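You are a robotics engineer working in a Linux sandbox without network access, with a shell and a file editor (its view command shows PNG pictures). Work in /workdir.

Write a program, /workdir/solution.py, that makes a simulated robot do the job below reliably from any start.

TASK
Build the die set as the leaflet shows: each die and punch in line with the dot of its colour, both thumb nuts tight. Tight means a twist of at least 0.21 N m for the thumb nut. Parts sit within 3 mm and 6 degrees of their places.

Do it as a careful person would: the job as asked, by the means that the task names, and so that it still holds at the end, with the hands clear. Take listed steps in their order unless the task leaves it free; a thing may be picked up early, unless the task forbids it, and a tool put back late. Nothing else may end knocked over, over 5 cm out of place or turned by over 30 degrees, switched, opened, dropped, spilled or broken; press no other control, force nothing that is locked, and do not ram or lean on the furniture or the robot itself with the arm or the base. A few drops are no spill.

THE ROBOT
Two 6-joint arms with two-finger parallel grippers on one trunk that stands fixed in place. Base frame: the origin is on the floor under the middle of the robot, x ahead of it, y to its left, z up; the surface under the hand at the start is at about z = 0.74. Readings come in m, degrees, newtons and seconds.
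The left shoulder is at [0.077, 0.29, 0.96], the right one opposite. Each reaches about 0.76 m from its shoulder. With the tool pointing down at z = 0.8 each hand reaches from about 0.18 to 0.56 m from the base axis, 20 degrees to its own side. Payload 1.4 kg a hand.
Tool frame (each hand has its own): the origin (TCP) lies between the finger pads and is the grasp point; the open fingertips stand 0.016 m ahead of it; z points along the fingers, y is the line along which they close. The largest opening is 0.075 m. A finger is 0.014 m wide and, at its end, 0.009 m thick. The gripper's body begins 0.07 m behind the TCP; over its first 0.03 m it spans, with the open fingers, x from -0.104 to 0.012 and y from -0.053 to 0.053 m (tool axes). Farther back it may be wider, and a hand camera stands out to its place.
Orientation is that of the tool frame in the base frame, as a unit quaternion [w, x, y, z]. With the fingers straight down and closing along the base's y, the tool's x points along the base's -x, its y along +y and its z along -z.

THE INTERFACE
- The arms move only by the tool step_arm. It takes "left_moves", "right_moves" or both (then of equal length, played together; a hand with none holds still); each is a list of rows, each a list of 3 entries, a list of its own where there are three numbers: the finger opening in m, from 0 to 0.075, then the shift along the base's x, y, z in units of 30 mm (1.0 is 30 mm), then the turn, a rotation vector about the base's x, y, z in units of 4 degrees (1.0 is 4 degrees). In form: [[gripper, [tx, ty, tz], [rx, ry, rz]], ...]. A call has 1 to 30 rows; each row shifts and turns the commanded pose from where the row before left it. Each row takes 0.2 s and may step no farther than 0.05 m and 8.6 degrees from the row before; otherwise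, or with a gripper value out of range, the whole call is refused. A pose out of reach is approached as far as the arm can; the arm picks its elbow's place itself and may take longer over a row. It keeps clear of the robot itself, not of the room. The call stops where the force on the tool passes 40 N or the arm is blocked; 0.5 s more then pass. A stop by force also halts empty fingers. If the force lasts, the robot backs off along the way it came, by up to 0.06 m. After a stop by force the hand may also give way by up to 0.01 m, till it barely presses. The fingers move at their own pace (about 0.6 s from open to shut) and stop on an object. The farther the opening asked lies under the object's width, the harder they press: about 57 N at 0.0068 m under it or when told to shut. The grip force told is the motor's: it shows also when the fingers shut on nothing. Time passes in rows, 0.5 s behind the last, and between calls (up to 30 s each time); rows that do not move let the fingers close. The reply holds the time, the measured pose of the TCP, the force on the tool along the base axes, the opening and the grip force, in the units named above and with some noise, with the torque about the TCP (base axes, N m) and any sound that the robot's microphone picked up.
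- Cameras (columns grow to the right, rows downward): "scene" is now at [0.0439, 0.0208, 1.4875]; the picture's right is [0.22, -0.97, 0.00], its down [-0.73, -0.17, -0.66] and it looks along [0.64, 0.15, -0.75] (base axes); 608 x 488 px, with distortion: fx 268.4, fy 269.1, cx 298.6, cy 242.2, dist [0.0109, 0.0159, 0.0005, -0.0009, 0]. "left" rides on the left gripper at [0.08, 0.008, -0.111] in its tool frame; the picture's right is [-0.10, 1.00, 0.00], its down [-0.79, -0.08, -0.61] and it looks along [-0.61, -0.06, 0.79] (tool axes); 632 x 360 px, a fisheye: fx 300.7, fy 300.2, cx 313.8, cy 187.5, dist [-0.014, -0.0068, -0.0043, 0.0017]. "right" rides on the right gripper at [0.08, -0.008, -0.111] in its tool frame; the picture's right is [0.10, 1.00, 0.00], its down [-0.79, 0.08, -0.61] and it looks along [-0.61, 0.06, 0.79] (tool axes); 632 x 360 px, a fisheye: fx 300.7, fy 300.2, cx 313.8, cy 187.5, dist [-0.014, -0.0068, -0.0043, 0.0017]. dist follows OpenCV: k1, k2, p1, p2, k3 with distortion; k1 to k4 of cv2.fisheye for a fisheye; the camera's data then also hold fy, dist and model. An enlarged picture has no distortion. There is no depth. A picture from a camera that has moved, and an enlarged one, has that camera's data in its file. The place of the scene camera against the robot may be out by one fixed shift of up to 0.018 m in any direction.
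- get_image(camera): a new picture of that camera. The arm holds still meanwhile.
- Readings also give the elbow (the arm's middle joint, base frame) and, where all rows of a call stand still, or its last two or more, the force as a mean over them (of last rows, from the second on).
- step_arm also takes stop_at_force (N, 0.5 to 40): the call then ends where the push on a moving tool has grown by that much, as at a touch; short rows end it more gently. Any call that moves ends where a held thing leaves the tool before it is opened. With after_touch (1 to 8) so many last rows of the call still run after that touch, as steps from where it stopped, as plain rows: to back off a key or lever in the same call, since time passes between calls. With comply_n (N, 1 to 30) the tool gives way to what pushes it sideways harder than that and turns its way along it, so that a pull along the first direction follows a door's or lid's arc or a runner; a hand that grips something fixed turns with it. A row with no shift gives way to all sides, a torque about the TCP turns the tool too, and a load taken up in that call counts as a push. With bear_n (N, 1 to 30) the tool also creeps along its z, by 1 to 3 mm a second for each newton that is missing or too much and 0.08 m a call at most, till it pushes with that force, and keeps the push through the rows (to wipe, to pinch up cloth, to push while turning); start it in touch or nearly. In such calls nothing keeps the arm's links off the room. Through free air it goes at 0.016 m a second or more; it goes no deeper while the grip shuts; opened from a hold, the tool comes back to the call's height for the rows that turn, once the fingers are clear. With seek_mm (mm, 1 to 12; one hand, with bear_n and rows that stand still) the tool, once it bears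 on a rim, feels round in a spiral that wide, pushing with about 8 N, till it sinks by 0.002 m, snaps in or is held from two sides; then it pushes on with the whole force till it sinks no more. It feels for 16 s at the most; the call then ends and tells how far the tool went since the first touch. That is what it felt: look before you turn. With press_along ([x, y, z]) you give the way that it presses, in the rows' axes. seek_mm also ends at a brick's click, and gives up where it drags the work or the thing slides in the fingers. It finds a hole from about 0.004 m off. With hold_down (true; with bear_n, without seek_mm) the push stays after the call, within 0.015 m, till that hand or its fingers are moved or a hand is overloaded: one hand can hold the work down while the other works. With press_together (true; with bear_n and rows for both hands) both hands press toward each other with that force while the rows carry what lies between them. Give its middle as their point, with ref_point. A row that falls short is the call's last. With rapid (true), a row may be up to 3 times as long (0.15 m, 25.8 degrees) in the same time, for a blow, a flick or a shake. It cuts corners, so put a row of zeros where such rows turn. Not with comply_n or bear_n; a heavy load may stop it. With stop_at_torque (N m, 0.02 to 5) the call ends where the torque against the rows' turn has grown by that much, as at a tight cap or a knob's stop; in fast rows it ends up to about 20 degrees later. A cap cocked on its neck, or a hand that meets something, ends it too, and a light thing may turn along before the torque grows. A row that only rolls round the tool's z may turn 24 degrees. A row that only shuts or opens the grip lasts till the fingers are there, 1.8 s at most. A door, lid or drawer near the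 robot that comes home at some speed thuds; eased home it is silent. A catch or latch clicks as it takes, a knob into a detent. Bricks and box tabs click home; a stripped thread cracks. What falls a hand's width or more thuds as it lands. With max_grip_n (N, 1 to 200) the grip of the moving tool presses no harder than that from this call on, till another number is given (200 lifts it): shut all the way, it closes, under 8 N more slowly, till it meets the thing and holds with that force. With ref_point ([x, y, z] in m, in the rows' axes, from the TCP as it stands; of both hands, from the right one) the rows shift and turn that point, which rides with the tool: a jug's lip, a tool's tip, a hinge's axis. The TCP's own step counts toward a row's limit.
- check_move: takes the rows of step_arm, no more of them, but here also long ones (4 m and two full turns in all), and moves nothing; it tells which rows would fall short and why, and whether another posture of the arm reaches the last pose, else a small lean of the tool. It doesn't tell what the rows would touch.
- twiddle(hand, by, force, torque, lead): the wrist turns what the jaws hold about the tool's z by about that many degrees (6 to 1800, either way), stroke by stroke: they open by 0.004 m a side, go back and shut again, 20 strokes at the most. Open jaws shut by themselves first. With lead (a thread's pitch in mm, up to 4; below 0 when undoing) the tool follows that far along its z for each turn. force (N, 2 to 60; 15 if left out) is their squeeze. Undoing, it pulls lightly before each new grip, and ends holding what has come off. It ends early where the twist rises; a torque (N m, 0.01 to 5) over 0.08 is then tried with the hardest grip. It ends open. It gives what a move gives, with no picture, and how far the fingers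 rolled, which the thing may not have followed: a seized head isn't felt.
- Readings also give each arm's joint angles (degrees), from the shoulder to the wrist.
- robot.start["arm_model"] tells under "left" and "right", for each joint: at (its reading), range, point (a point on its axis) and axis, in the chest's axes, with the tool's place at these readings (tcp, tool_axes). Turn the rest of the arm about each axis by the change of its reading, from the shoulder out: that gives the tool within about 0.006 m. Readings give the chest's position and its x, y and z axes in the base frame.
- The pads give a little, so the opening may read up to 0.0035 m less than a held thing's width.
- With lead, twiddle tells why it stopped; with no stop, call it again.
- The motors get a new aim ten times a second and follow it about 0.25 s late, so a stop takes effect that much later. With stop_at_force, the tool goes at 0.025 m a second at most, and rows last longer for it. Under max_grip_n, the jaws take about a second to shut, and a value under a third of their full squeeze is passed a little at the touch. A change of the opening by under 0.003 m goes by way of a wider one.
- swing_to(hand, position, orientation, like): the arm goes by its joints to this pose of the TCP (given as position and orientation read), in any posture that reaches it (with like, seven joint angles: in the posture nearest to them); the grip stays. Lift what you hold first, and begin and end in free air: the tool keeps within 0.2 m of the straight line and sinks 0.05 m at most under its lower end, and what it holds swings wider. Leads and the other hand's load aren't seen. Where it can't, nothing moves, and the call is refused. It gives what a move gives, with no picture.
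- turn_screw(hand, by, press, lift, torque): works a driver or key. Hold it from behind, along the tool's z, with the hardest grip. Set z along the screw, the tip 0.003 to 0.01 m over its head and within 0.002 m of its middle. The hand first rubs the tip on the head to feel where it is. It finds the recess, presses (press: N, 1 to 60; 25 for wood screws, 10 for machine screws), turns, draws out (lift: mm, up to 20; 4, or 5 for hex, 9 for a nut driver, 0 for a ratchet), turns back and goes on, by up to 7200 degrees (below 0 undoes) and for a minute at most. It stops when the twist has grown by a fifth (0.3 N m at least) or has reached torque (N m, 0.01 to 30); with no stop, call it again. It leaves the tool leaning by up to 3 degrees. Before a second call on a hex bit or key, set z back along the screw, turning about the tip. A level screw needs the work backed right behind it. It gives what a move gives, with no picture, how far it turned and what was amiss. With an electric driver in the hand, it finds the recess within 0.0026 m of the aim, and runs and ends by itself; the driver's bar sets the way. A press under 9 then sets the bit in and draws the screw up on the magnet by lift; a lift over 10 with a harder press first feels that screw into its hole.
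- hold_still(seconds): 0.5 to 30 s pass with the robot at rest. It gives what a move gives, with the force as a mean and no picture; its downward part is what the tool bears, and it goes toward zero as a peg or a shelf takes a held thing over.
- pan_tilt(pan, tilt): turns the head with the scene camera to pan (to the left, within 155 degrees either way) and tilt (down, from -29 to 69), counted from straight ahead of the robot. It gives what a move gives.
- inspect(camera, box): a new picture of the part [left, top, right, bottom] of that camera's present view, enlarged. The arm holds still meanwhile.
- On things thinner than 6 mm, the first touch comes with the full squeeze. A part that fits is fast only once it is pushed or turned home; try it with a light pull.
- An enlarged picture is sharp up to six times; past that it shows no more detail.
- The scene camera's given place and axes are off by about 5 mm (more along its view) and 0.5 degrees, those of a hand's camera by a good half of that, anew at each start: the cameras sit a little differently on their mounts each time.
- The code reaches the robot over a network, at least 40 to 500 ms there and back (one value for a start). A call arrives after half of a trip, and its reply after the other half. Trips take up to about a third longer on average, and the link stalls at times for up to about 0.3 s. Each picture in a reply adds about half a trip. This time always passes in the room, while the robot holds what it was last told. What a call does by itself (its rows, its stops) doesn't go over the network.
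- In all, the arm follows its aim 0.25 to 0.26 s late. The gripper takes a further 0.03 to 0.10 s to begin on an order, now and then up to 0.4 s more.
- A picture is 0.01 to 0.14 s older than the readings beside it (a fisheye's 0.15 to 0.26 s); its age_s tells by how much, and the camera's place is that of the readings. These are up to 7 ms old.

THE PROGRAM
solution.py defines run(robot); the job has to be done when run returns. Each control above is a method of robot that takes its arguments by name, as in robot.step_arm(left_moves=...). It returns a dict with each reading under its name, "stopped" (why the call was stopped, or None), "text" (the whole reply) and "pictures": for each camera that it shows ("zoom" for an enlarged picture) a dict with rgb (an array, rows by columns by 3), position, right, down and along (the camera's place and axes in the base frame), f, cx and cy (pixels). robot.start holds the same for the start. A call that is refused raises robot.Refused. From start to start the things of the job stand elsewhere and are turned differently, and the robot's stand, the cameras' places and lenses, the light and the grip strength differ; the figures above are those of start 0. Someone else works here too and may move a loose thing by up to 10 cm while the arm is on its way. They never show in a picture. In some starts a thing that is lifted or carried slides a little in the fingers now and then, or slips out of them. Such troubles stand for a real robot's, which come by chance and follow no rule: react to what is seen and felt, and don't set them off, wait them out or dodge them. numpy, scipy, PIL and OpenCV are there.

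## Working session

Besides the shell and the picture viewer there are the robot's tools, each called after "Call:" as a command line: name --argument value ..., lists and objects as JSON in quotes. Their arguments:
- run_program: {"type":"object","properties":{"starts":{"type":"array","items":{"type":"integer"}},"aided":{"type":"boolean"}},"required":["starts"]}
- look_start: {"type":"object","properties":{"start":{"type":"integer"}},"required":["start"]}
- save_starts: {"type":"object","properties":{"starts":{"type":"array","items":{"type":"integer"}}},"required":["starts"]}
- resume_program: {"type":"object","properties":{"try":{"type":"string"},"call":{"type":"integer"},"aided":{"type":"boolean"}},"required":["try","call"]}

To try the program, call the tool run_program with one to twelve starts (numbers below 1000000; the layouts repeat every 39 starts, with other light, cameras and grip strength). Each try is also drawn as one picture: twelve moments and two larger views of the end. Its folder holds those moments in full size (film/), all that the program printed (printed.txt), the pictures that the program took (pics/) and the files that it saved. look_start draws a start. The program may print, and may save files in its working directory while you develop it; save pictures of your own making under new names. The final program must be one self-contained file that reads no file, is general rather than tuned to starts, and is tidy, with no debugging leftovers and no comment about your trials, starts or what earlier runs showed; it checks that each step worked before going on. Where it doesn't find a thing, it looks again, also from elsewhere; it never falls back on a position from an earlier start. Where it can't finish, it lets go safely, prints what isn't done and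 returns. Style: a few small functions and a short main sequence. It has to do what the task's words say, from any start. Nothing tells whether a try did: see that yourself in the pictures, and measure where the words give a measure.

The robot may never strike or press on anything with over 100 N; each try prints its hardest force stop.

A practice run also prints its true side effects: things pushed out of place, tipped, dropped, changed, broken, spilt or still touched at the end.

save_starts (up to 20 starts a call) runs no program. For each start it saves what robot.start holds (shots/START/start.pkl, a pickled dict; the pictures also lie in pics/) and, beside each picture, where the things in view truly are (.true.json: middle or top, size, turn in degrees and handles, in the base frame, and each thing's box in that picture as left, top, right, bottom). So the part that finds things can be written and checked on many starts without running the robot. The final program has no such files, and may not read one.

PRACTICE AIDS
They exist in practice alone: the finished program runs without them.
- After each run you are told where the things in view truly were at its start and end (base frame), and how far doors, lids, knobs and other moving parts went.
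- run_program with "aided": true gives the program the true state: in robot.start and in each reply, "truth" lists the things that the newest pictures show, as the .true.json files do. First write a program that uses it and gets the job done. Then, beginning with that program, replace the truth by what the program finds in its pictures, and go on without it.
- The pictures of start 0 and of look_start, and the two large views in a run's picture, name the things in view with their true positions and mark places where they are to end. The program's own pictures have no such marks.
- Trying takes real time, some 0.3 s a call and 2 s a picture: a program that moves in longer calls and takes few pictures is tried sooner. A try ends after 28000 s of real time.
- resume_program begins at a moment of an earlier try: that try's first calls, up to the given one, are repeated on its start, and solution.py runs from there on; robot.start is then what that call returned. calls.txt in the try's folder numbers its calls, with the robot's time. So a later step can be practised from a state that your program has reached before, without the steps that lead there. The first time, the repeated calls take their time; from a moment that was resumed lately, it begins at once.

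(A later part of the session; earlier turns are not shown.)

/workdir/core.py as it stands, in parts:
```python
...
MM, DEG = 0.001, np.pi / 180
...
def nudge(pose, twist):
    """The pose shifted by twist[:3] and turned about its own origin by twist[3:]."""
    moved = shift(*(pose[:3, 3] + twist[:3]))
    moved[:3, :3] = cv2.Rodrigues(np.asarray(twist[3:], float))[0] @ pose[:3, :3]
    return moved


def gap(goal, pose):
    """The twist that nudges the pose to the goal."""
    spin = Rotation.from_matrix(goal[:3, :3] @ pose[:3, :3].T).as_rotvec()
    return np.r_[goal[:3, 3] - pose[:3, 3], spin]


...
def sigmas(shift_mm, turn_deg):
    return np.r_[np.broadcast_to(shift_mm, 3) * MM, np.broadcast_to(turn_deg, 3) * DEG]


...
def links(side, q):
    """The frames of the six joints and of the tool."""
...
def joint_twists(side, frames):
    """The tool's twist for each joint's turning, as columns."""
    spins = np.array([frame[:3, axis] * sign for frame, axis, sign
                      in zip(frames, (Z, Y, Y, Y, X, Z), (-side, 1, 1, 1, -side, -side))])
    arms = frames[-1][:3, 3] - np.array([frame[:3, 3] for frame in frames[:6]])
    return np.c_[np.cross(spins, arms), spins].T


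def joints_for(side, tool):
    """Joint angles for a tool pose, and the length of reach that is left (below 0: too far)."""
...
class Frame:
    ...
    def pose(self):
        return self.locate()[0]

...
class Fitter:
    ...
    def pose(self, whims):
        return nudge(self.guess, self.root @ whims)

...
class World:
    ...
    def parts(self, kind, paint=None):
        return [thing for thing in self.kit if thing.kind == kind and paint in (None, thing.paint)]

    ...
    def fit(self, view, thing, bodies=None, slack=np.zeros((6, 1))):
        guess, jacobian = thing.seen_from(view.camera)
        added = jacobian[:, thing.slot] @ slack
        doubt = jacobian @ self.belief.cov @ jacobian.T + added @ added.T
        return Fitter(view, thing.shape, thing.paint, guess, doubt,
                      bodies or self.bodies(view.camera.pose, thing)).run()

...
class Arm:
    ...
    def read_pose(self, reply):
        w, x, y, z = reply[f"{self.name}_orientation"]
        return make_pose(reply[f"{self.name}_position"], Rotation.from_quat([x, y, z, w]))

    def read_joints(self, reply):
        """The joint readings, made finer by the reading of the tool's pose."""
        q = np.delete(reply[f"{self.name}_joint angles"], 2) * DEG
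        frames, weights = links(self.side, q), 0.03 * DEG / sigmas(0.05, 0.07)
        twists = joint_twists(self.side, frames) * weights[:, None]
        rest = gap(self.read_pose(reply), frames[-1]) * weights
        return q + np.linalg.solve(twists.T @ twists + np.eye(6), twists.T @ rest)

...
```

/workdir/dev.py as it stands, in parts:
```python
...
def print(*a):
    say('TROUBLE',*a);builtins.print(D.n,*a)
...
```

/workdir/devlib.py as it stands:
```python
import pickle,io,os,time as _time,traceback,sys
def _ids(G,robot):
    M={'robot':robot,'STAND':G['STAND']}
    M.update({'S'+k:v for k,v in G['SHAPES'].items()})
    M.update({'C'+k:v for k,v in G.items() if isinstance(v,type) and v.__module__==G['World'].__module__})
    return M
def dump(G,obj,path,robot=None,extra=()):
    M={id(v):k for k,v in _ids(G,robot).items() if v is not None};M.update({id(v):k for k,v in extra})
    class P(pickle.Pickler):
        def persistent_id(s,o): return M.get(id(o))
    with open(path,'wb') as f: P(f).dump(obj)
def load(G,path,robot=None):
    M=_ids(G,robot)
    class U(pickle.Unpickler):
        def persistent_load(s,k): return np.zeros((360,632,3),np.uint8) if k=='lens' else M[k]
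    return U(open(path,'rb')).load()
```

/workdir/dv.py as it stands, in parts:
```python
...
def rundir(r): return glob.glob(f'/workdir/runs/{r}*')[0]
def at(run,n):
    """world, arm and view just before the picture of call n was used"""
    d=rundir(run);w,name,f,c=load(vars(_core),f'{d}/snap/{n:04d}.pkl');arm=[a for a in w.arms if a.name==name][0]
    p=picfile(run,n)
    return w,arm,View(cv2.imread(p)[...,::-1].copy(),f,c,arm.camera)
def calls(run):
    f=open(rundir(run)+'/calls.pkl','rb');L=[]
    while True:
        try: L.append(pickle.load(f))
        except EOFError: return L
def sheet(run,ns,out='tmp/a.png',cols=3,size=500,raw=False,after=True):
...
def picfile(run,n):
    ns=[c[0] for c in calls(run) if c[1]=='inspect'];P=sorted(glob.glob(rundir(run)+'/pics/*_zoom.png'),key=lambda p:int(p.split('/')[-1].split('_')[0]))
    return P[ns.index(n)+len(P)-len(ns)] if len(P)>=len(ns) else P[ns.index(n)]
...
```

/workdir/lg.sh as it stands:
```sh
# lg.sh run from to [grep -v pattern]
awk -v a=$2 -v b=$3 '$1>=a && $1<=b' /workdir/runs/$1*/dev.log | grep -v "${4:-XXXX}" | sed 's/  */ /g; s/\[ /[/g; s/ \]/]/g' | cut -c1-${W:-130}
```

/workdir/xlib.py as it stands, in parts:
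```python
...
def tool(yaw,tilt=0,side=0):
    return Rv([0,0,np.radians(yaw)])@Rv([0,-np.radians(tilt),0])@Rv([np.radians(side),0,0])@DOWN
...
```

View /workdir/runs/027_start9/film.png

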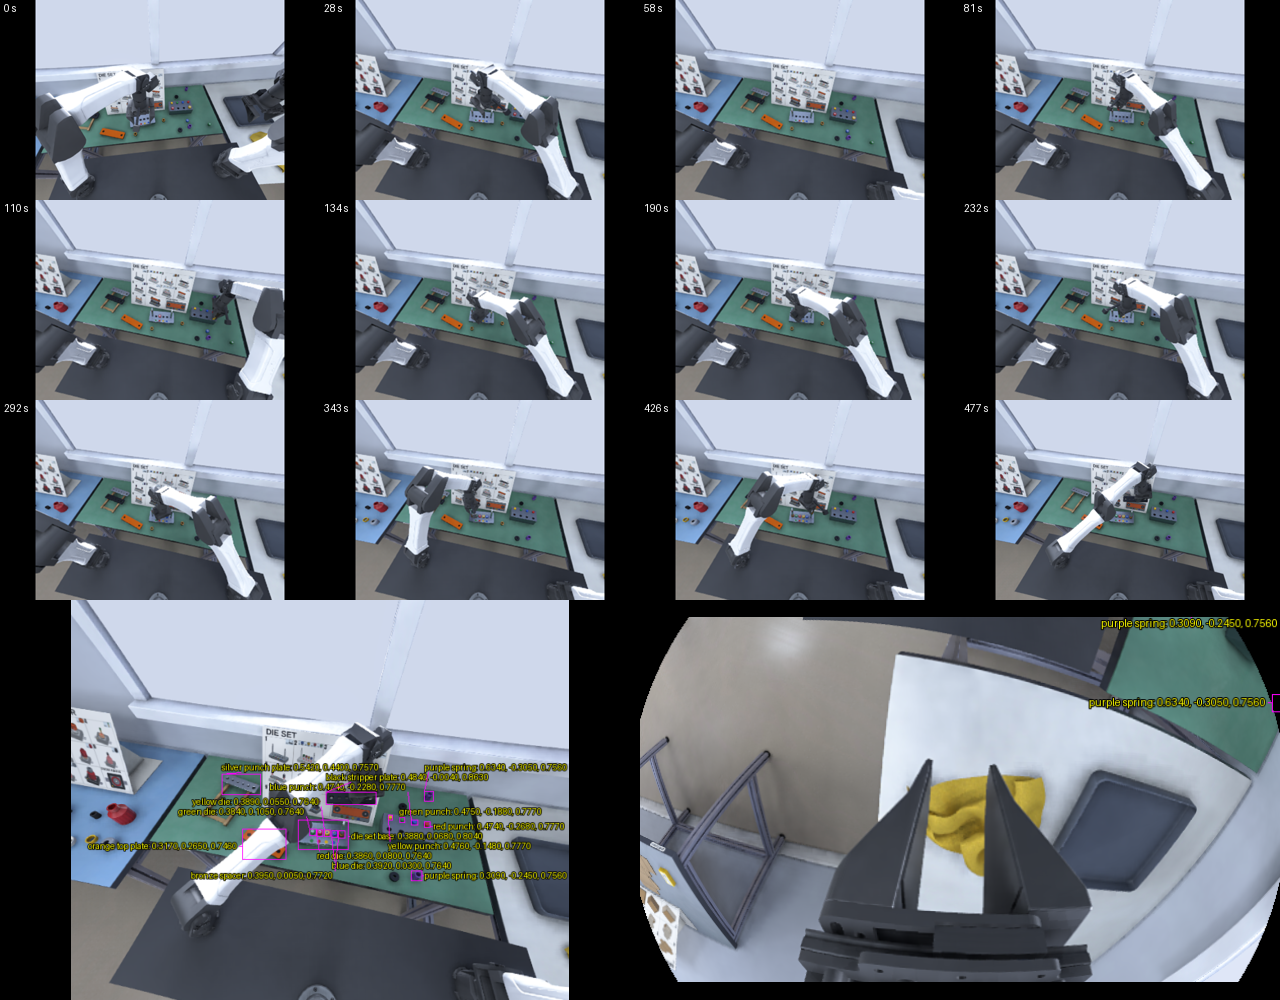

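```bash
cd /workdir && cat > t_load.py <<'E'
from dv import *
np.set_printoptions(precision=2)
for run,lo,hi in (('027_start3',386,394),('027_start9',302,312),('027_start13',395,420),('027_start13',550,560)):
    C=calls(run);w=load(vars(__import__('core')),sorted(glob.glob(rundir(run)+'/snap/0*.pkl'))[0])[0]
    arm=w.arms[0];aim=arm.aim.copy();print(run)
    for n,name,k,r in C:
        for g,t,ro in k.get('left_moves',()): aim=nudge(aim,np.r_[np.array(t)*.03,np.array(ro)*4*DEG])
        if lo<=n<=hi and 'left_moves' in k:
            q=arm.read_joints(r);F=links(1,q);tau=joint_twists(1,F)[2]
            print(n,f"{r['left_width']*1000:.0f}",'strain',(joints_for(1,aim)[0]-q)/DEG,'Jz',tau,'F',r['left_force'])
E
python t_load.py; grep -n "PICK\|PUT" runs/027_start13/dev.log | tail -8
```

```text
027_start3
386 54 strain [-0.06  1.18 -1.04  0.32 -0.25 -0.41] Jz [ 0.   -0.48 -0.25 -0.01 -0.01  0.  ] F [-6.2, -5.1, 0.7]
387 54 strain [-0.12  0.57 -0.01 -0.47 -0.28 -0.24] Jz [ 0.   -0.48 -0.25 -0.01 -0.01  0.  ] F [-0.3, -0.6, 0.2]
388 54 strain [ 0.02 -1.22  0.42 -0.3  -0.19  0.27] Jz [ 0.   -0.48 -0.25 -0.01 -0.01  0.  ] F [3.7, 3.0, -1.5]
389 42 strain [-0.05 -1.17  0.38 -0.3  -0.21  0.19] Jz [ 0.   -0.48 -0.25 -0.01 -0.01  0.  ] F [3.9, 3.0, -0.3]
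390 42 strain [ 0.06 -3.06 -1.26  0.4   0.01  0.04] Jz [ 0.   -0.47 -0.24 -0.   -0.01  0.  ] F [0.8, -0.3, -7.2]
391 42 strain [ 0.06 -3.06 -1.21  0.35  0.03  0.04] Jz [ 0.   -0.47 -0.24 -0.   -0.01  0.  ] F [0.5, 0.0, -6.7]
392 42 strain [ 0.06 -2.66 -1.71  1.18  0.13  0.03] Jz [ 0.   -0.46 -0.24  0.01 -0.01 -0.  ] F [-0.8, -0.6, -6.8]
393 42 strain [ 0.06 -2.65 -1.7   1.18  0.13  0.03] Jz [ 0.   -0.46 -0.24  0.01 -0.01 -0.  ] F [-1.4, -0.4, -7.6]
394 42 strain [ 0.07 -2.6  -1.69  1.13  0.04  0.01] Jz [ 0.   -0.46 -0.23  0.02 -0.01 -0.  ] F [-0.8, 0.1, -7.4]
027_start9
303 54 strain [-0.36  0.8   0.1  -0.   -0.55 -0.41] Jz [ 0.   -0.43 -0.24 -0.02 -0.01  0.  ] F [-0.6, -0.2, 2.1]
304 42 strain [-0.29  0.76  0.13 -0.03 -0.53 -0.41] Jz [ 0.   -0.43 -0.24 -0.02 -0.01  0.  ] F [-3.4, -2.1, 1.7]
305 42 strain [-0.22 -2.33 -1.08  0.51 -0.36 -0.04] Jz [ 0.   -0.42 -0.24 -0.01 -0.01  0.  ] F [1.7, 0.3, -5.9]
307 42 strain [ 0.15 -1.97  0.33  0.05 -0.1  -0.27] Jz [ 0.   -0.39 -0.25 -0.01  0.01 -0.  ] F [4.9, -4.0, -2.3]
308 42 strain [ 0.15 -1.97  0.33  0.05 -0.1  -0.27] Jz [ 0.   -0.39 -0.25 -0.01  0.01 -0.  ] F [5.0, -3.3, -3.3]
309 42 strain [-0.03 -0.76 -2.02  1.33  0.07 -0.11] Jz [ 0.   -0.39 -0.25 -0.    0.01  0.  ] F [-3.0, 1.0, -5.0]
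310 42 strain [-0.03 -0.78 -1.96  1.3   0.06 -0.11] Jz [ 0.   -0.39 -0.25 -0.    0.01  0.  ] F [-1.6, 1.7, -5.7]
311 42 strain [-0.02  0.18 -1.68  1.14  0.06 -0.2 ] Jz [ 0.   -0.39 -0.25  0.    0.    0.  ] F [-6.7, 3.3, -6.3]
312 42 strain [-0.02  0.17 -1.67  1.16  0.07 -0.21] Jz [ 0.   -0.39 -0.25  0.    0.    0.  ] F [-6.0, 3.3, -5.4]
027_start13
395 34 strain [ 0.04  0.64  0.16 -0.09 -0.29  0.53] Jz [ 0.   -0.36 -0.19  0.02  0.03  0.  ] F [0.1, -0.4, 1.8]
397 34 strain [ 0.03  0.58  0.32 -0.29 -0.37  0.5 ] Jz [ 0.   -0.36 -0.19  0.02  0.03  0.  ] F [0.4, 0.8, 2.9]
399 34 strain [ 0.1   0.53  0.32  0.1  -0.19  0.19] Jz [ 0.   -0.36 -0.19  0.02  0.03  0.  ] F [0.4, -0.7, 0.0]
400 34 strain [ 0.03  0.33  0.33 -0.48  0.12 -0.11] Jz [ 0.   -0.36 -0.18  0.02  0.03  0.  ] F [0.3, -0.5, -0.8]
401 34 strain [ 0.1   0.39  0.29 -0.13 -0.18  0.29] Jz [ 0.   -0.36 -0.19  0.02  0.03  0.  ] F [1.0, -0.1, 1.2]
402 21 strain [ 0.06  0.38  0.3  -0.23 -0.21  0.3 ] Jz [ 0.   -0.36 -0.19  0.02  0.03  0.  ] F [-0.8, 0.4, 1.1]
403 21 strain [-0.27 -1.09 -0.38  0.27  0.11  0.  ] Jz [ 0.   -0.36 -0.2   0.02  0.03  0.  ] F [-0.9, 0.0, -1.4]
405 21 strain [-0.15 -1.02 -0.53  0.27 -0.05  0.32] Jz [ 0.   -0.45 -0.26 -0.01 -0.05 -0.  ] F [8.8, -2.2, 1.7]
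407 21 strain [ 0.13 -0.53 -0.5   0.39 -0.33  0.58] Jz [ 0.   -0.45 -0.26 -0.01 -0.05 -0.  ] F [7.5, -1.7, 0.9]
408 21 strain [ 0.05 -0.53 -0.47  0.35  0.12  0.37] Jz [ 0.   -0.45 -0.26 -0.01 -0.05 -0.  ] F [5.9, -1.4, 0.0]
410 21 strain [ 0.1   0.3  -0.31  0.19 -0.41  0.03] Jz [ 0.   -0.45 -0.26 -0.01 -0.05 -0.  ] F [-3.3, 0.7, 0.2]
411 21 strain [ 0.12  0.3   0.47 -0.34 -0.01  0.41] Jz [ 0.   -0.45 -0.26 -0.01 -0.05 -0.  ] F [-0.9, -0.2, 0.7]
413 21 strain [ 0.09  0.36  0.35 -0.28 -0.13 -0.3 ] Jz [ 0.   -0.45 -0.26 -0.01 -0.05 -0.  ] F [0.2, 0.2, 0.4]
414 21 strain [ 0.08  0.07 -0.14 -0.06 -0.13 -0.12] Jz [ 0.   -0.45 -0.26 -0.01 -0.05 -0.  ] F [-5.8, 1.4, -1.2]
416 21 strain [ 0.02  0.55  0.22 -0.05 -0.09  0.22] Jz [ 0.   -0.45 -0.26 -0.01 -0.05 -0.  ] F [1.3, 0.2, 0.6]
418 21 strain [ 0.03  0.5   0.68 -0.56 -0.43 -0.13] Jz [ 0.   -0.45 -0.26 -0.01 -0.05 -0.  ] F [1.3, 0.4, 1.2]
420 21 strain [ 0.07  0.72  0.21 -0.21  0.31  0.42] Jz [ 0.   -0.45 -0.25 -0.01 -0.05 -0.  ] F [-0.5, 0.1, 1.0]
027_start13
550 54 strain [ 0.02 -1.45  1.25 -0.38 -0.47  0.02] Jz [ 0.   -0.5  -0.25  0.    0.04  0.  ] F [5.8, 1.2, -1.0]
551 54 strain [ 0.04 -1.46  1.17 -0.51 -0.08  0.04] Jz [ 0.   -0.5  -0.25  0.    0.04  0.  ] F [10.5, 3.4, -0.3]
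552 54 strain [ 0.05  0.61  1.18 -0.84 -0.1   0.02] Jz [ 0.   -0.5  -0.25  0.    0.04  0.  ] F [1.1, 0.4, 1.2]
554 42 strain [ 0.04  0.84  0.37 -0.11 -0.19  0.02] Jz [ 0.   -0.5  -0.25  0.    0.04  0.  ] F [7.1, 2.9, 2.1]
555 42 strain [-0.02 -2.68  0.68 -0.27  0.38  0.03] Jz [ 0.   -0.5  -0.24  0.01  0.03  0.  ] F [12.4, 2.8, -4.8]
557 42 strain [ 0.23 -1.21 -0.69  0.15 -0.92  0.38] Jz [ 0.   -0.42 -0.25  0.   -0.05 -0.  ] F [5.7, 0.2, -2.0]
558 42 strain [ 0.24 -1.21 -0.71  0.12 -0.93  0.38] Jz [ 0.   -0.42 -0.25  0.   -0.05 -0.  ] F [4.8, 0.8, -2.6]
559 42 strain [ 0.08 -1.26 -2.    0.69 -0.62  0.06] Jz [ 0.   -0.41 -0.24  0.01 -0.05 -0.  ] F [-2.8, 1.2, -6.7]
560 42 strain [ 0.09 -1.27 -2.    0.71 -0.62  0.06] Jz [ 0.   -0.41 -0.24  0.01 -0.05 -0.  ] F [-2.8, 0.8, -6.7]
802: 451  751.2 PICK purple spring left tilt 0 roll 0 [-0.5  0.  34.5]
817: 464  773.7 PUT purple spring silver base [63.  0. 48.]
866: 483  800.9 PICK purple spring left tilt 0 roll 0 [-0.5 -0.1 34.5]
885: 493  813.6 PUT purple spring silver base [63.  0. 48.]
933: 510  834.8 PICK purple spring left tilt 0 roll 0 [-0.5 -0.1 34.5]
954: 522  850.1 PUT purple spring silver base [63.  0. 48.]
1008: 545  888.2 PICK silver punch plate left tilt 0 roll 0 [ 0.5 -0.  18. ]
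1021: 556  904.9 PUT silver punch plate silver base [ 0.  0. 80.]
```

```bash
cd /workdir && for r in 3 9 13; do echo == $r; grep 'PICK\|PUT\|result\|TROUB\|release' runs/027_start$r/dev.log | sed 's/  */ /g; s/\[ /[/g; s/ \]/]/g' | awk '/PICK/{printf "\n%s ",$1; for(i=4;i<=10;i++) printf "%s ",$i} /PUT/{printf "-> %s ",$6} /release/{printf "rel %s ",$4} /result/{sub(/.*\[/,"["); printf "%s ",$0} /TROUB/{printf "!%s ",$1}'; echo; done
```

```text
== 3

27 red die left tilt -10 roll 0 -> silver rel 0.0 [0. 0.2 -0.] L0.2 
51 yellow die left tilt 20 roll 0 -> silver rel 1.0 !73 -> None rel 0.0 [-0.2 -0.6 -0.] L1.2 
89 yellow die left tilt 0 roll 0 -> silver rel 1.0 [-0.1 -0.3 -0.1] L0.1 
112 green die left tilt 0 roll 0 -> silver rel 0.0 [-0. -0. -0.] L0.1 
142 blue die left tilt 20 roll 0 -> None rel 0.0 [0.3 -0. -0.6] L0.3 
164 blue die left tilt 0 roll 0 -> silver rel 0.0 [-0.1 -0.2 0.] L0.4 
189 bronze spacer left tilt 0 roll 0 -> silver rel 30.0 [-0.1 -0.3 -0.] L0.2 
220 bronze spacer left tilt 0 roll 0 -> silver rel 30.0 [-0.4 -0.1 -0.] L0.3 
249 black stripper plate left tilt 10 roll -> plate rel 0.0 [-0.5 0. 0.] L0.1 
286 purple spring left tilt 0 roll 0 -> silver rel 0.0 [-0.1 -0.1 3.] L1.2 
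321 purple spring left tilt 0 roll 0 -> silver rel 0.0 [-0.1 -0.3 0.1] L0.5 
350 purple spring left tilt 0 roll 0 -> silver rel 0.0 [-0. -0.2 0.1] L0.5 
378 silver punch plate left tilt 10 roll !390 !392 !394 !396 !398 !400 !402 !404 !406 
== 9

27 red die right tilt 0 roll 0 -> silver rel 0.0 [-0.1 -0.4 -0.1] L0.3 
57 yellow die right tilt 0 roll 0 -> silver rel 0.0 !83 -> None rel 0.0 [1.1 0.7 -0.2] L0.4 
102 yellow die right tilt 0 roll 0 -> silver rel 0.0 [0.2 -0.3 -0.] L0.2 
131 green die right tilt 0 roll 0 -> silver rel 0.0 [-0. -0.3 -0.] L0.5 
161 blue die right tilt 0 roll 0 -> silver rel 0.0 [0.1 0.1 -0.1] L0.4 
191 bronze spacer left tilt 0 roll 0 -> silver rel 30.0 [0.1 0. -0.] L0.2 
226 bronze spacer left tilt 0 roll 0 -> silver rel 15.0 !242 -> None rel 0.0 [1.2 0.7 0.1] L0.2 
260 bronze spacer left tilt 0 roll 0 -> silver rel 30.0 [0.3 0.3 -0.] L0.3 
294 black stripper plate left tilt 10 roll -> plate rel 0.0 !307 !309 !311 !313 !315 !317 !319 !321 !323 
== 13

27 red die right tilt 20 roll 0 -> None rel 0.0 [0.8 0. -1.6] L0.1 
49 red die left tilt 0 roll 0 -> silver rel 0.0 [-0.3 0.2 -0.1] L0.2 
75 yellow die right tilt 0 roll 0 -> None rel 0.0 [-0.2 -0.2 -1.6] L0.6 
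99 yellow die left tilt 20 roll 0 !103 
109 yellow die left tilt 0 roll 0 -> silver rel 1.0 [-0.2 -0.1 -0.] L0.1 
133 green die right tilt 10 roll 0 -> None rel 0.0 [0.4 0.4 -2.1] L0.2 
159 green die left tilt 0 roll 0 -> silver rel 1.0 [0.1 0.1 -0.] L0.3 
188 blue die right tilt 10 roll 0 -> None rel 0.0 [-0.1 -0.6 -2.3] L0.2 
214 blue die left tilt 0 roll 0 -> silver rel 2.0 [0.2 -0.1 -0.1] L0.2 
246 bronze spacer left tilt 0 roll 0 -> silver rel 30.0 [-0. 0.3 0.1] L0.2 
282 bronze spacer left tilt 0 roll 0 -> silver rel 30.0 [0.2 0.1 0.1] L0.2 
313 black stripper plate left tilt 10 roll -> plate rel 10.0 [-0.1 0.1 0.1] L0.5 
358 purple spring right tilt 42 roll 0 -> silver rel 0.0 !369 -> None rel 0.0 [-0.2 -0.7 -1.] L0.3 
391 purple spring left tilt 0 roll 0 -> silver rel 0.0 [0.5 0.5 0.2] L0.4 
426 purple spring right tilt 20 roll 0 -> None rel 0.0 [0.3 0.3 0.5] L0.3 
451 purple spring left tilt 0 roll 0 -> silver rel 0.0 [-0.2 0. 3.5] L1.5 
483 purple spring left tilt 0 roll 0 -> silver rel 0.0 [-0.7 0.1 3.3] L1.5 
510 purple spring left tilt 0 roll 0 -> silver rel 0.0 [-0.5 -0. 0.2] L0.4 
545 silver punch plate left tilt 0 roll -> plate rel 0.0 !557 !559 !561 !563 !565 !567 !569 !571 !573 
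```

```bash
cd /workdir && W=140 bash lg.sh 027_start3 66 73; echo;  W=140 bash lg.sh 027_start9 78 83; echo;  W=140 bash lg.sh 027_start9 239 242; echo; W=140 bash lg.sh 027_start13 99 103;echo; W=140 bash lg.sh 027_start13 365 369; python -c "
from dv import *
ims=[]
for run,n in (('027_start3',73),('027_start9',83),('027_start9',242),('027_start13',103)):
    sheet(run,[n],cols=1,size=450,after=False);ims.append(cv2.imread('tmp/a.png'))
cv2.imwrite('tmp/a.png',np.vstack([np.hstack(ims[:2]),np.hstack(ims[2:])]))"
```

```text
 66 105.0 travel left [4.2 5.9 138.8 24.2 71.8 -60.5] miss [-0.1 -0.1 0.1 -0.3 -0.1 0.1]
 67 105.0 see yellow die 0.63/0.49 d [-0. -0. 0.1 -0. 0.1 0.] sd[0.3 0.1 0.5] f368
 67 105.0 see silver base 0.81 d [-0.9 0.4 -0.5 -0.1 -0. 0.] sd[0.2 0.2 0.4] f368
 67 105.0 over [0.2 2. 28.7] entry 12 L0.5
 68 106.7 slide 12.8 miss [0.4 -0.3 0.1 -0.2 -0.3 -0.1] F [-1.0, -0.2, 3.5]
 69 106.7 see yellow die 0.73/0.70 d [0. -0. -0. 0.1 0. 0.1] sd[0.3 0.1 0.5] f353
 69 106.7 see silver base 0.79 d [-0.1 -0.1 0.2 0. -0. -0.1] sd[0.2 0.2 0.4] f353
 69 106.7 over [0.5 0.8 16.1] entry 12 L0.4
 70 108.2 slide 0.7 miss [0.6 0.1 -0. 0. -0.2 0.] F [2.3, -1.7, -1.6]
 71 109.2 slide 0.6 miss [0.6 -0.2 0.5 -0. -0.1 0.] F [3.1, -0.7, -1.0]
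 72 110.8 slide 10.0 miss [-0.1 0.1 0.8 0. 0.2 -0.1] F [-0.3, 0.1, 1.8]
 73 110.8 MISS yellow die 0.38/0.16 d [0. 0. 0. 0. 0. 0.] sd[0.3 0.1 0.5] f349
 73 110.8 MISS yellow die 0.38/0.38 d [0. 0. 0. 0. 0. 0.] sd[0.3 0.1 0.5] f349
 73 110.8 TROUBLE the yellow die is not seen in the hand

 78 127.0 slide 1.3 miss [-0.5 -0.1 -0.4 -0. 0.1 -0.1] F [1.7, 2.7, -0.6]
 79 128.8 slide 10.0 miss [0.5 -0.2 -2.3 -0.2 -0. -0.] F [-0.2, -0.8, 1.2]
 80 128.8 see yellow die 0.72/0.78 d [-0. -0. 0.1 -0. 0. -0.] sd[0.5 0.2 1.7] f372
 80 128.8 see silver base 0.84 d [-0.6 0.1 0.2 -0. -0.1 -0.] sd[0.4 0.2 1.6] f372
 80 128.8 see orange top plate 0.91 d [-0. -0.1 0.2 0. -0.2 0.] sd[0.8 0.8 1.7] f372
 80 128.8 over [-0.1 -0. 8.9] entry 12 L0.2
 81 130.4 slide 6.0 miss [-0.2 0.3 -3.3 -0.1 0. 0.1] F [-0.8, -0.7, 1.6]
 83 133.6 MISS yellow die 0.44/0.43 d [0. 0. 0. 0. 0. 0.] sd[0.5 0.2 1.7] f369
 83 133.6 MISS yellow die 0.44/0.50 d [0. 0. 0. 0. 0. 0.] sd[0.5 0.2 1.7] f369
 83 133.6 TROUBLE the yellow die is not seen in the hand

 239 363.8 see bronze spacer 0.77 d [-0.4 -0. 1.7 0.2 -0.3 0.1] sd[0.4 0.1 0.7] f1384
 239 363.8 hold [-0.5 -0. 3. 0.2 -0.3 0.1]
 239 363.8 PUT bronze spacer silver base [63. 0. 24.]
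 239 363.8 release 15.0
 241 372.2 travel left [37. 37.5 69.3 68.7 89.9 88.7] miss [0. -0.4 1.2 -0.5 -0.1 0.2]
 242 372.2 see bronze spacer 0.84 d [-0.2 -0. 0.3 0. 0.1 0.] sd[0.3 0.1 0.6] f654
 242 372.2 MISS silver base 0.08 d [0. 0. 0. 0. 0. 0.] sd[1.3 1.6 1.2] f654
 242 372.2 MISS orange top plate 0.00 d [0. 0. 0. 0. 0. 0.] sd[1.3 1.7 0.9] f654
 242 372.2 over [-2.3 1.5 124.] entry 104 L0.2
 242 372.2 TROUBLE the silver base is not where it was

 99 184.5 see yellow die 0.87 d [-0.4 -1.4 -1.7 0.9 -0.4 -0.] sd[0.5 0.1 1.] f875
 99 184.5 result yellow die [-0.2 -0.2 -1.6] L0.6
 99 184.5 plan cost 8.4 1.3s
 99 184.5 PICK yellow die left tilt 20 roll 0 [-3.3 -0.6 32.1]
 101 194.0 travel right [-85. -10. 110. 80. 90. 0.] miss [-0.3 0.1 0.3 -0.5 -0.1 -0.2]
 102 199.4 travel left [39.1 39. 94. 27.3 87.3 0.8] miss [-0. -0.1 0.5 -0.3 0.2 -0.2]
 103 199.4 MISS yellow die -0.00 d [0. 0. 0. 0. 0. 0.] sd[2.5 2.1 1.8] f839
 103 199.4 TROUBLE the yellow die is not where it was

 365 616.2 see purple spring 0.71 d [0.6 -0.4 0. 0. 0.1 0.] sd[0.3 0.1 0.5] f887
 365 616.2 see silver holder 0.68 d [0. -0. -0. 0. 0. -0.] sd[0.4 0.4 0.5] f887
 366 618.0 grip 0.0 -> 20.3 57.0
 367 619.6 slide 30.0 miss [0.7 0.1 1.2 0. -0.4 0.] F [1.6, -0.3, -2.2]
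 368 619.6 see purple spring 0.57/0.71 d [-0. -1.4 0. -0.4 -0.5 -0.1] sd[0.3 0.1 0.5] f1367
 368 619.6 hold [0.3 -1.3 0.1 -0.4 -0.3 -0.]
 368 619.6 PUT purple spring silver base [-63. 0. 48.]
 368 619.6 release 0.0
 369 624.8 TROUBLE the right arm is held up
```

View /workdir/tmp/a.png

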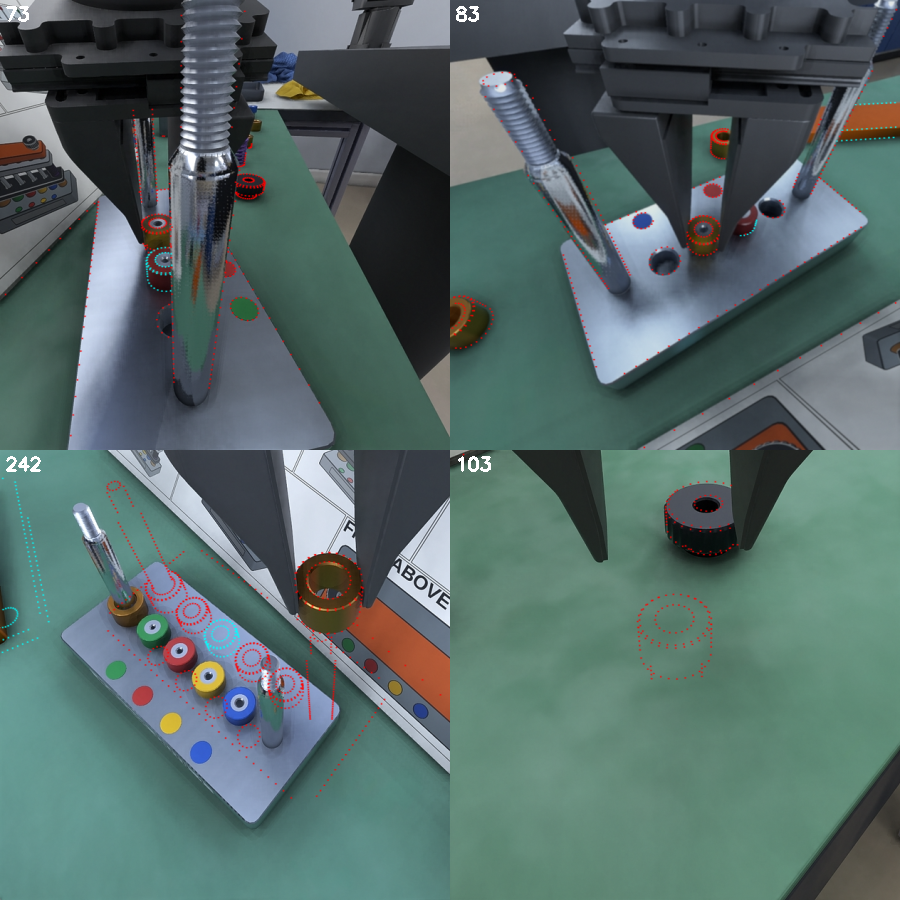

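```bash
cd /workdir && python - <<'E'
from dv import *
import json
C={c[0]:c for c in calls('027_start9')}
for n in (239,240,241,242,243,244):
    _,name,k,r=C[n];print(n,name,len(k.get('left_moves',())),r.get('t'),r.get('left_position'),r.get('left_joint angles'),r.get('left_force'))
print(np.array([t+ro for g,t,ro in C[240][2]['left_moves'][-4:]+C[241][2]['left_moves']]))
p=picfile('027_start9',242);J=json.load(open(p[:-4]+'.json'));print(J)
w,arm,v=at('027_start9',242);print((arm.read_pose(C[241][3])@arm.camera.local)[:3,3]);print(C[242][3]['text'][:400])
for n in (242,243,247):
    print([(a['name'],a['centre']) for a in C[n][3].get('truth',()) if 'base' in a['name'] or 'orange' in a['name']])
print(w.base.pose[:3,3],w.parts('top plate')[0].pose[:3,3])
E
W=140 bash lg.sh 027_start9 243 252
```

```text
239 inspect 0 None None None None
240 step_arm 30 371.0 [0.4072, -0.0186, 0.9718] [37.2, 41.7, 0.0, 49.9, 81.7, 89.9, 88.5] [7.4, -6.7, 1.1]
241 step_arm 3 372.2 [0.3958, -0.0073, 0.9192] [36.9, 37.9, 0.0, 68.1, 69.2, 90.0, 88.5] [6.5, -5.2, 1.3]
242 inspect 0 None None None None
243 step_arm 1 373.5 [0.3941, -0.0061, 0.9167] [36.9, 37.9, 0.0, 68.6, 69.2, 90.0, 88.5] [6.5, -5.1, 1.5]
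244 step_arm 4 374.9 [0.3934, -0.0058, 0.9485] [37.0, 38.5, 0.0, 60.3, 77.4, 90.0, 88.4] [-5.5, 4.6, -3.1]
[[-0.303  0.233  0.523 -0.06  -0.052  0.048]
 [-0.657  0.497 -0.643  0.917  1.223  0.   ]
 [-0.627  0.47  -0.687  0.868  1.15   0.   ]
 [-0.54   0.407 -0.777  0.735  0.98   0.   ]
 [-0.027  0.023 -1.037  0.045  0.058  0.   ]
 [ 0.003 -0.003 -1.043 -0.    -0.     0.   ]
 [-0.    -0.    -0.    -0.    -0.     0.   ]]
{'position': [0.3317, -0.0596, 1.0302], 'right': [-0.7167, 0.6925, -0.0829], 'down': [0.5077, 0.5995, 0.6187], 'along': [0.4782, 0.4013, -0.7812], 'f': 654.0, 'cx': 180.1, 'cy': 502.3, 'age_s': 0.25}
[ 0.332 -0.06   1.031]
2.17 times; it has an f, cx and cy of its own
[('die set base', [0.388, 0.068, 0.804]), ('orange top plate', [0.317, 0.265, 0.746])]
[('die set base', [0.388, 0.068, 0.804]), ('orange top plate', [0.317, 0.265, 0.746])]
[('die set base', [0.388, 0.068, 0.804]), ('orange top plate', [0.317, 0.265, 0.746])]
[0.381 0.07  0.74 ] [0.308 0.266 0.74 ]
 243 373.5 grip 0.0 -> 20.7 59.7
 244 374.9 plan cost 6.8 3.2s
 244 374.9 PUT bronze spacer None [291.8 462.4 740.]
 244 374.9 release 0.0
 245 382.9 travel left [-36.5 26.6 120.3 29.3 91. 8.4] miss [-0.6 0.1 -0.6 0.9 -0.2 -0.9]
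 246 382.9 see bronze spacer 0.80 d [-0.1 -0. 0.2 0. 0.1 0.] sd[0.3 0.1 0.6] f900
 246 382.9 over [-1.9 2.4 16.3] entry 0 L0.4
 247 384.4 slide 12.7 miss [1.8 1.4 1.1 -0.1 -0.1 -0.1] F [-0.1, -0.3, 1.3]
 248 385.4 slide 2.6 miss [1.6 1.3 0.5 0.2 -0.3 -0.] F [-2.2, -2.6, 0.5]
 249 386.4 slide 2.1 miss [0.3 -0.1 0.3 -0.1 -0. 0.2] F [1.1, 0.2, -2.5]
 250 386.4 see bronze spacer 0.81 d [-0.1 -0. 0.1 0. 0.1 0.] sd[0.3 0.1 0.5] f900
 250 386.4 over [0.3 -0.1 3.5] entry 0 L0.1
 251 388.4 slide 4.0 miss [-1.5 -1.2 -1.9 -0.4 0.4 0.] F [-0.7, -0.6, 5.0]
 252 388.4 see bronze spacer 0.81 d [-0.1 -0. 0.1 0. 0. 0.] sd[0.3 0.1 0.5] f900
 252 388.4 over [-1.8 -1.2 1.3] entry 0 L0.5
```

```bash
cd /workdir && python - <<'E'
from dv import *
w,arm,v=at('027_start9',242)
for t in (w.base,):
    f=w.fit(v,t,slack=np.diag(sigmas([12,12,12],[2,2,2])));P=v.camera.pose@f.pose
    print(f.score,gap(P,t.pose)[:3]/MM,gap(P,t.pose)[3:]/DEG)
print(w.belief.mean[arm.tool.offset]/DEG,w.belief.mean[arm.tool.wander]/DEG,w.belief.mean[arm.tool.play]/DEG,w.belief.mean[arm.tool.sag]/DEG)
E
W=140 bash lg.sh 027_start9 222 240 | grep -v slide
```

```text
0.7027342905389652 [-24.585  17.473 -14.428] [ 2.352  3.606 -0.092]
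[-0.716  0.029  0.123  3.842 -0.906 -1.394] [-0.    -0.001  0.     0.     0.    -0.   ] [-0.194 -0.196 -0.056 -0.046 -0.067 -0.055] [ 0.     0.02   0.067  0.382  0.036 -0.   ]
 223 341.1 see bronze spacer 0.68/0.73 d [-0. -0. 0. 0. 0. 0.1] sd[0.3 0.1 0.5] f147
 223 341.1 see silver base 0.83 d [-0.1 -0. 0.1 0. 0. -0.1] sd[0.3 0.2 0.4] f147
 223 341.1 see silver holder 0.87 d [-0.1 -0. 0.1 -0. -0. -0.] sd[1.2 0.5 0.6] f147
 223 341.1 see silver punch plate 0.79 d [-0.1 -0.2 -0.2 -0. 0. 0.] sd[0.8 1.1 0.6] f147
 223 341.1 see black stripper plate 0.83 d [-0. 0. -0. 0. -0. 0.] sd[0.9 0.9 0.5] f147
 223 341.1 see orange top plate 0.84 d [0.1 0. 0. -0. 0. -0.] sd[0.6 0.1 0.4] f147
 223 341.1 over [0.1 0. 30.2] entry 104 L0.1
 224 342.6 grip 29.0 -> 29.3 0.0
 226 344.9 see silver base 0.89 d [-1.3 -2.1 -2.1 0.4 -0.2 0.] sd[0.4 0.2 0.4] f428
 226 344.9 see bronze spacer 0.93 d [0. -0.1 0. -0. -0.2 0.] sd[0.3 0.2 0.5] f428
 226 344.9 result bronze spacer [0.1 0. -0.] L0.2
 226 344.9 CHECKPOINT 226
 226 344.9 plan cost 5.4 1.3s
 226 344.9 PICK bronze spacer left tilt 0 roll 0 [0.4 0.3 21.5]
 227 353.0 travel left [57.4 56.6 62.1 56.2 90.3 -81.6] miss [0.1 0.5 -0.6 0.5 0.3 -0.6]
 228 353.0 see bronze spacer 0.77 d [-0.6 -0.2 0.6 0. -0. 0.1] sd[0.5 0.1 1.] f868
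 228 353.0 see silver base 1.00 d [0.2 -0.1 -0.6 -0. 0. -0.1] sd[0.5 0.5 0.7] f868
 230 354.7 see bronze spacer 0.85 d [0. 0.3 0.2 -0.1 -0. -0.] sd[0.3 0.1 0.6] f889
 233 357.4 see bronze spacer 0.88 d [0.1 -0.2 0.4 0. 0. -0.] sd[0.3 0.1 0.6] f904
 237 362.3 grip 0.0 -> 20.7 58.5
 239 363.8 see bronze spacer 0.77 d [-0.4 -0. 1.7 0.2 -0.3 0.1] sd[0.4 0.1 0.7] f1384
 239 363.8 hold [-0.5 -0. 3. 0.2 -0.3 0.1]
 239 363.8 PUT bronze spacer silver base [63. 0. 24.]
 239 363.8 release 15.0
```

```bash
cd /workdir && cat > t_rest.py <<'E'
from dv import *
np.set_printoptions(precision=1)
for run in ('027_start3','027_start9','027_start13'):
    C=[c for c in calls(run) if c[1]=='step_arm'];w=load(vars(__import__('core')),sorted(glob.glob(rundir(run)+'/snap/0*.pkl'))[0])[0]
    for arm in w.arms:
        h=arm.name;aim=arm.aim.copy()
        for (n,name,k,r),nx,pv in zip(C,C[1:],[C[0]]+C):
            Q=[joints_for(arm.side,aim)[0]]
            for g,t,ro in k.get(h+'_moves',()): aim=nudge(aim,np.r_[np.array(t)*.03,np.array(ro)*4*DEG]);Q.append(joints_for(arm.side,aim)[0])
            if len(Q)>2 and np.abs([t+ro for g,t,ro in nx[2].get(h+'_moves',[(0,[0],[0])])]).max()==0 and abs(nx[3][h+'_width']-r[h+'_width'])<.002:
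                d=(arm.read_joints(nx[3])-arm.read_joints(r))/DEG;v=np.diff(Q,axis=0)/DEG
                if np.abs(v[-2]).max()>1.5: print(run[9:],n,len(v),f"dt {r['t']-pv[3]['t']-.2*len(v):.1f}",'rest',d,'v',v[-2])
E
python t_rest.py | head -40
```

```text
3 2 13 dt -2.6 rest [ 0.  0.  0.  0. -0.  0.] v [-8.6 -2.   1.4  0.5  0.  -1.3]
3 113 30 dt 2.7 rest [ 0.  -0.   0.2 -0.2 -0.1  0. ] v [ 2.4  1.9 -0.9 -1.1  0.  -4.2]
3 390 4 dt 0.6 rest [-0.   0.  -0.   0.1 -0.  -0. ] v [ 0.  -0.8 -1.1  1.9 -0.   0. ]
3 392 5 dt 0.7 rest [-0. -0. -0. -0.  0.  0.] v [ 0.  -0.6 -1.1  1.7  0.   0. ]
3 394 4 dt 0.6 rest [-0.   0.  -0.1  0.   0.  -0. ] v [ 0.  -0.6 -1.7  2.2  0.   0. ]
3 396 4 dt 0.6 rest [-0. -0. -0. -0.  0.  0.] v [ 0.  -0.3 -2.   2.3  0.   0. ]
3 398 4 dt 0.6 rest [ 0.  0. -0. -0. -0.  0.] v [-0.   0.1 -2.2  2.1 -0.  -0. ]
3 400 4 dt 0.6 rest [ 0.   0.3 -0.4  0.1 -0.  -0. ] v [ 0.   0.9 -4.1  3.2  0.   0. ]
3 19 24 dt 1.1 rest [-0.1 -0.1  0.1  0.   0.1 -0.1] v [-7.1 -1.8  1.4  1.4  0.2 -0. ]
9 2 16 dt -3.2 rest [-0.  -0.   0.1  0.  -0.   0.1] v [-11.4  -2.6   2.3   0.4  -0.   -4. ]
9 28 25 dt 3.9 rest [-0.  -0.   0.1  0.   0.   0.2] v [-5.1 -1.   0.4  1.3  0.6  2.1]
9 194 30 dt 0.7 rest [ 0.1  0.1  0.  -0.2  0.  -0.3] v [ 4.6  0.6  0.3 -1.1  0.  -2.7]
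9 241 3 dt 0.6 rest [ 0.   0.   0.5 -0.  -0.   0. ] v [ 0.  -0.2  7.4 -7.2  0.   0. ]
9 307 30 dt 1.9 rest [0. 0. 0. 0. 0. 0.] v [-0.   0.5  6.4 -6.8 -0.  -0. ]
9 309 4 dt 0.7 rest [-0.   0.  -0.1  0.   0.   0. ] v [ 0.  -0.1 -2.2  2.4  0.   0. ]
9 311 4 dt 0.6 rest [-0.  0. -0. -0. -0.  0.] v [-0.   0.2 -2.6  2.4 -0.  -0. ]
9 313 4 dt 0.6 rest [ 0.   0.  -0.1  0.  -0.   0. ] v [ 0.   0.6 -3.2  2.6  0.   0. ]
9 315 5 dt 0.6 rest [ 0. -0. -0.  0.  0.  0.] v [-0.   1.  -3.   0.2 -0.   0. ]
9 19 21 dt 1.1 rest [-0.  -0.   0.1  0.   0.  -0. ] v [-7.1 -1.9  1.4  1.5  0.2 -0. ]
9 193 5 dt 0.6 rest [-0.  -0.   0.1 -0.   0.  -0. ] v [-4.8 -2.2  2.5 -0.2  0.1  2.7]
13 2 13 dt -2.6 rest [-0.1 -0.   0.   0.  -0.  -0. ] v [-4.7 -1.3  1.7 -0.4 -0.1  2.4]
13 28 22 dt 12.8 rest [-0. -0.  0.  0.  0. -0.] v [-4.7 -1.8  1.4  1.   0.9  2.4]
13 76 20 dt 9.4 rest [-0.   0.   0.   0.1  0.  -0. ] v [-8.4 -5.3  5.2  0.2  0.2 -4.3]
13 134 22 dt 8.6 rest [-0. -0.  0. -0.  0.  0.] v [-6.2 -4.   3.9  0.   0.2  1. ]
13 189 25 dt 9.8 rest [-0.1  0.   0.3 -0.1 -0.  -0.1] v [-8.3 -5.2  4.9  0.2  0.2 -6.1]
13 325 30 dt 1.9 rest [-0.   0.  -0.   0.1  0.  -0. ] v [-0.  -2.6 11.2 -6.5  0.  -0. ]
13 359 24 dt 1.9 rest [-0. -0.  0.  0.  0.  0.] v [-4.3 -2.2  1.9  0.6  0.5  3. ]
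13 427 18 dt 4.2 rest [ 0.  -0.   0.1 -0.  -0.   0. ] v [-8.1 -4.6  4.4  0.1  0.3 -8.2]
13 557 29 dt 1.9 rest [-0.  0.  0.  0.  0. -0.] v [ 0.   0.2  6.7 -6.9 -0.   0. ]
13 559 4 dt 0.8 rest [-0.  0. -0. -0.  0.  0.] v [ 0.  -0.1 -2.2  2.3 -0.   0. ]
13 561 5 dt 0.8 rest [-0. -0. -0. -0. -0.  0.] v [ 0.   0.2 -2.2  0.9  0.   0. ]
13 563 5 dt 0.9 rest [0.1 0.  0.  0.  0.  0. ] v [ 0.   0.6 -2.6  0.1 -0.   0. ]
13 565 6 dt 0.8 rest [ 0.   0.  -0.1  0.   0.  -0. ] v [ 0.   1.3 -3.7  0.3  0.   0. ]
13 19 21 dt 1.4 rest [-0. -0.  0.  0.  0. -0.] v [-7.2 -2.   1.5  1.5 -0.1 -0. ]
13 50 23 dt 2.5 rest [-0.  -0.   0.   0.  -0.1 -0. ] v [-6.4 -2.6  1.   2.6 -0.   0.8]
13 100 30 dt 2.6 rest [-0.   0.  -0.   0.   0.   0.1] v [-4.4 -2.1  1.4  0.7 -0.1  2.8]
13 160 27 dt 2.4 rest [-0.  -0.   0.1  0.   0.   0. ] v [-5.2 -2.6  1.8  1.   0.2  2.1]
13 215 22 dt 4.0 rest [-0.  -0.1  0.1  0.   0.  -0. ] v [-7.2 -3.6  2.4  1.7 -0.1  0.1]
13 369 18 dt 1.6 rest [-0.  0. -0.  0.  0. -0.] v [ 0.  -1.3  9.4 -8.   0.   0. ]
13 387 26 dt 1.4 rest [-0.   0.   0.1  0.   0.  -0. ] v [-7.1 -2.7  1.1  3.8 -0.   0. ]
```

```bash
cd /workdir && python - <<'E'
from dv import *
np.set_printoptions(precision=1)
run='027_start13';C=calls(run);w=load(vars(__import__('core')),sorted(glob.glob(rundir(run)+'/snap/0*.pkl'))[0])[0]
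arm=w.arms[1];aim=arm.aim.copy()
for n,name,k,r in C:
    for g,t,ro in k.get('right_moves',()):
        aim=nudge(aim,np.r_[np.array(t)*.03,np.array(ro)*4*DEG])
        if n==369: print('   ',joints_for(-1,aim)[0]/DEG,aim[:3,3]*1000)
    if 367<=n<=372 and 'right_moves' in k: print(n,arm.read_joints(r)/DEG,r['right_position'],r['right_force'],r['t'],[l for l in r['text'].split('\n') if not l.startswith(('left','right','chest','head','t:'))])
print(w.bench.pose[:3,3]);w=at(run,368)[0];print(w.bench.pose[:3,3],w.leaflet.pose[:3,3])
E
```

```text
367 [  6.2  14.3 142.9 -17.   87.8  -3.9] [0.4132, -0.2584, 0.8004] [1.6, -0.3, -2.2] 619.6 []
    [  6.2   6.7 141.   -8.7  87.8  -3.9] [ 414.8 -257.9  837.1]
    [  8.    7.3 135.3  -3.7  88.1  -3.6] [ 430.8 -244.8  853.6]
    [ 10.5  10.4 128.6  -0.1  88.5  -3.2] [ 451.4 -225.2  864. ]
    [ 13.   13.5 121.9   3.4  88.8  -2.7] [ 470.2 -203.7  874.3]
    [ 15.6  16.7 115.2   7.   89.2  -2.3] [ 486.9 -180.6  884.4]
    [ 18.1  19.8 108.4  10.6  89.6  -1.9] [ 501.4 -155.9  894.4]
    [ 20.7  23.  101.5  14.3  90.   -1.4] [ 513.5 -129.9  904.2]
    [23.3 26.2 94.5 18.  90.4 -1. ] [ 522.9 -102.7  913.7]
    [25.9 29.4 87.5 21.8 90.8 -0.6] [529.6 -74.6 922.9]
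    [28.6 32.7 80.4 25.5 91.2 -0.1] [533.4 -45.9 931.7]
    [31.3 36.1 73.2 29.4 91.6  0.4] [534.1 -16.7 940.1]
    [34.  39.4 65.9 33.3 92.   0.8] [531.7  12.4 947.9]
    [36.8 42.8 58.5 37.2 92.4  1.3] [526.   41.3 955.2]
    [39.6 46.3 50.9 41.3 92.9  1.8] [517.1  69.5 961.9]
    [42.5 49.8 43.3 45.3 93.3  2.3] [504.9  96.6 967.8]
    [44.5 51.4 41.8 45.2 93.6  2.6] [494.3 115.3 961.8]
    [44.5 50.1 51.2 37.1 93.6  2.6] [494.3 115.4 931.5]
    [44.5 50.1 51.2 37.1 93.6  2.6] [494.3 115.4 931.5]
369 [44.5 49.2 51.4 37.4 93.1  2.4] [0.4928, 0.1151, 0.9381] [3.6, 3.8, 1.7] 624.8 []
370 [44.5 49.3 51.4 37.4 93.1  2.4] [0.4928, 0.115, 0.9377] [1.5, 0.5, 2.3] 625.8 []
371 [44.4 51.3 40.9 46.2 93.   2.3] [0.4929, 0.1148, 0.9665] [-7.2, -7.3, -2.8] 627.4 []
372 [51.7 46.3 90.4  3.2 91.1 -0.2] [0.3995, 0.1246, 0.7934] [0.5, -0.3, 2.1] 632.2 []
[0. 0. 0.]
[0.6 0.1 0.7] [0.6 0.1 0.7]
```

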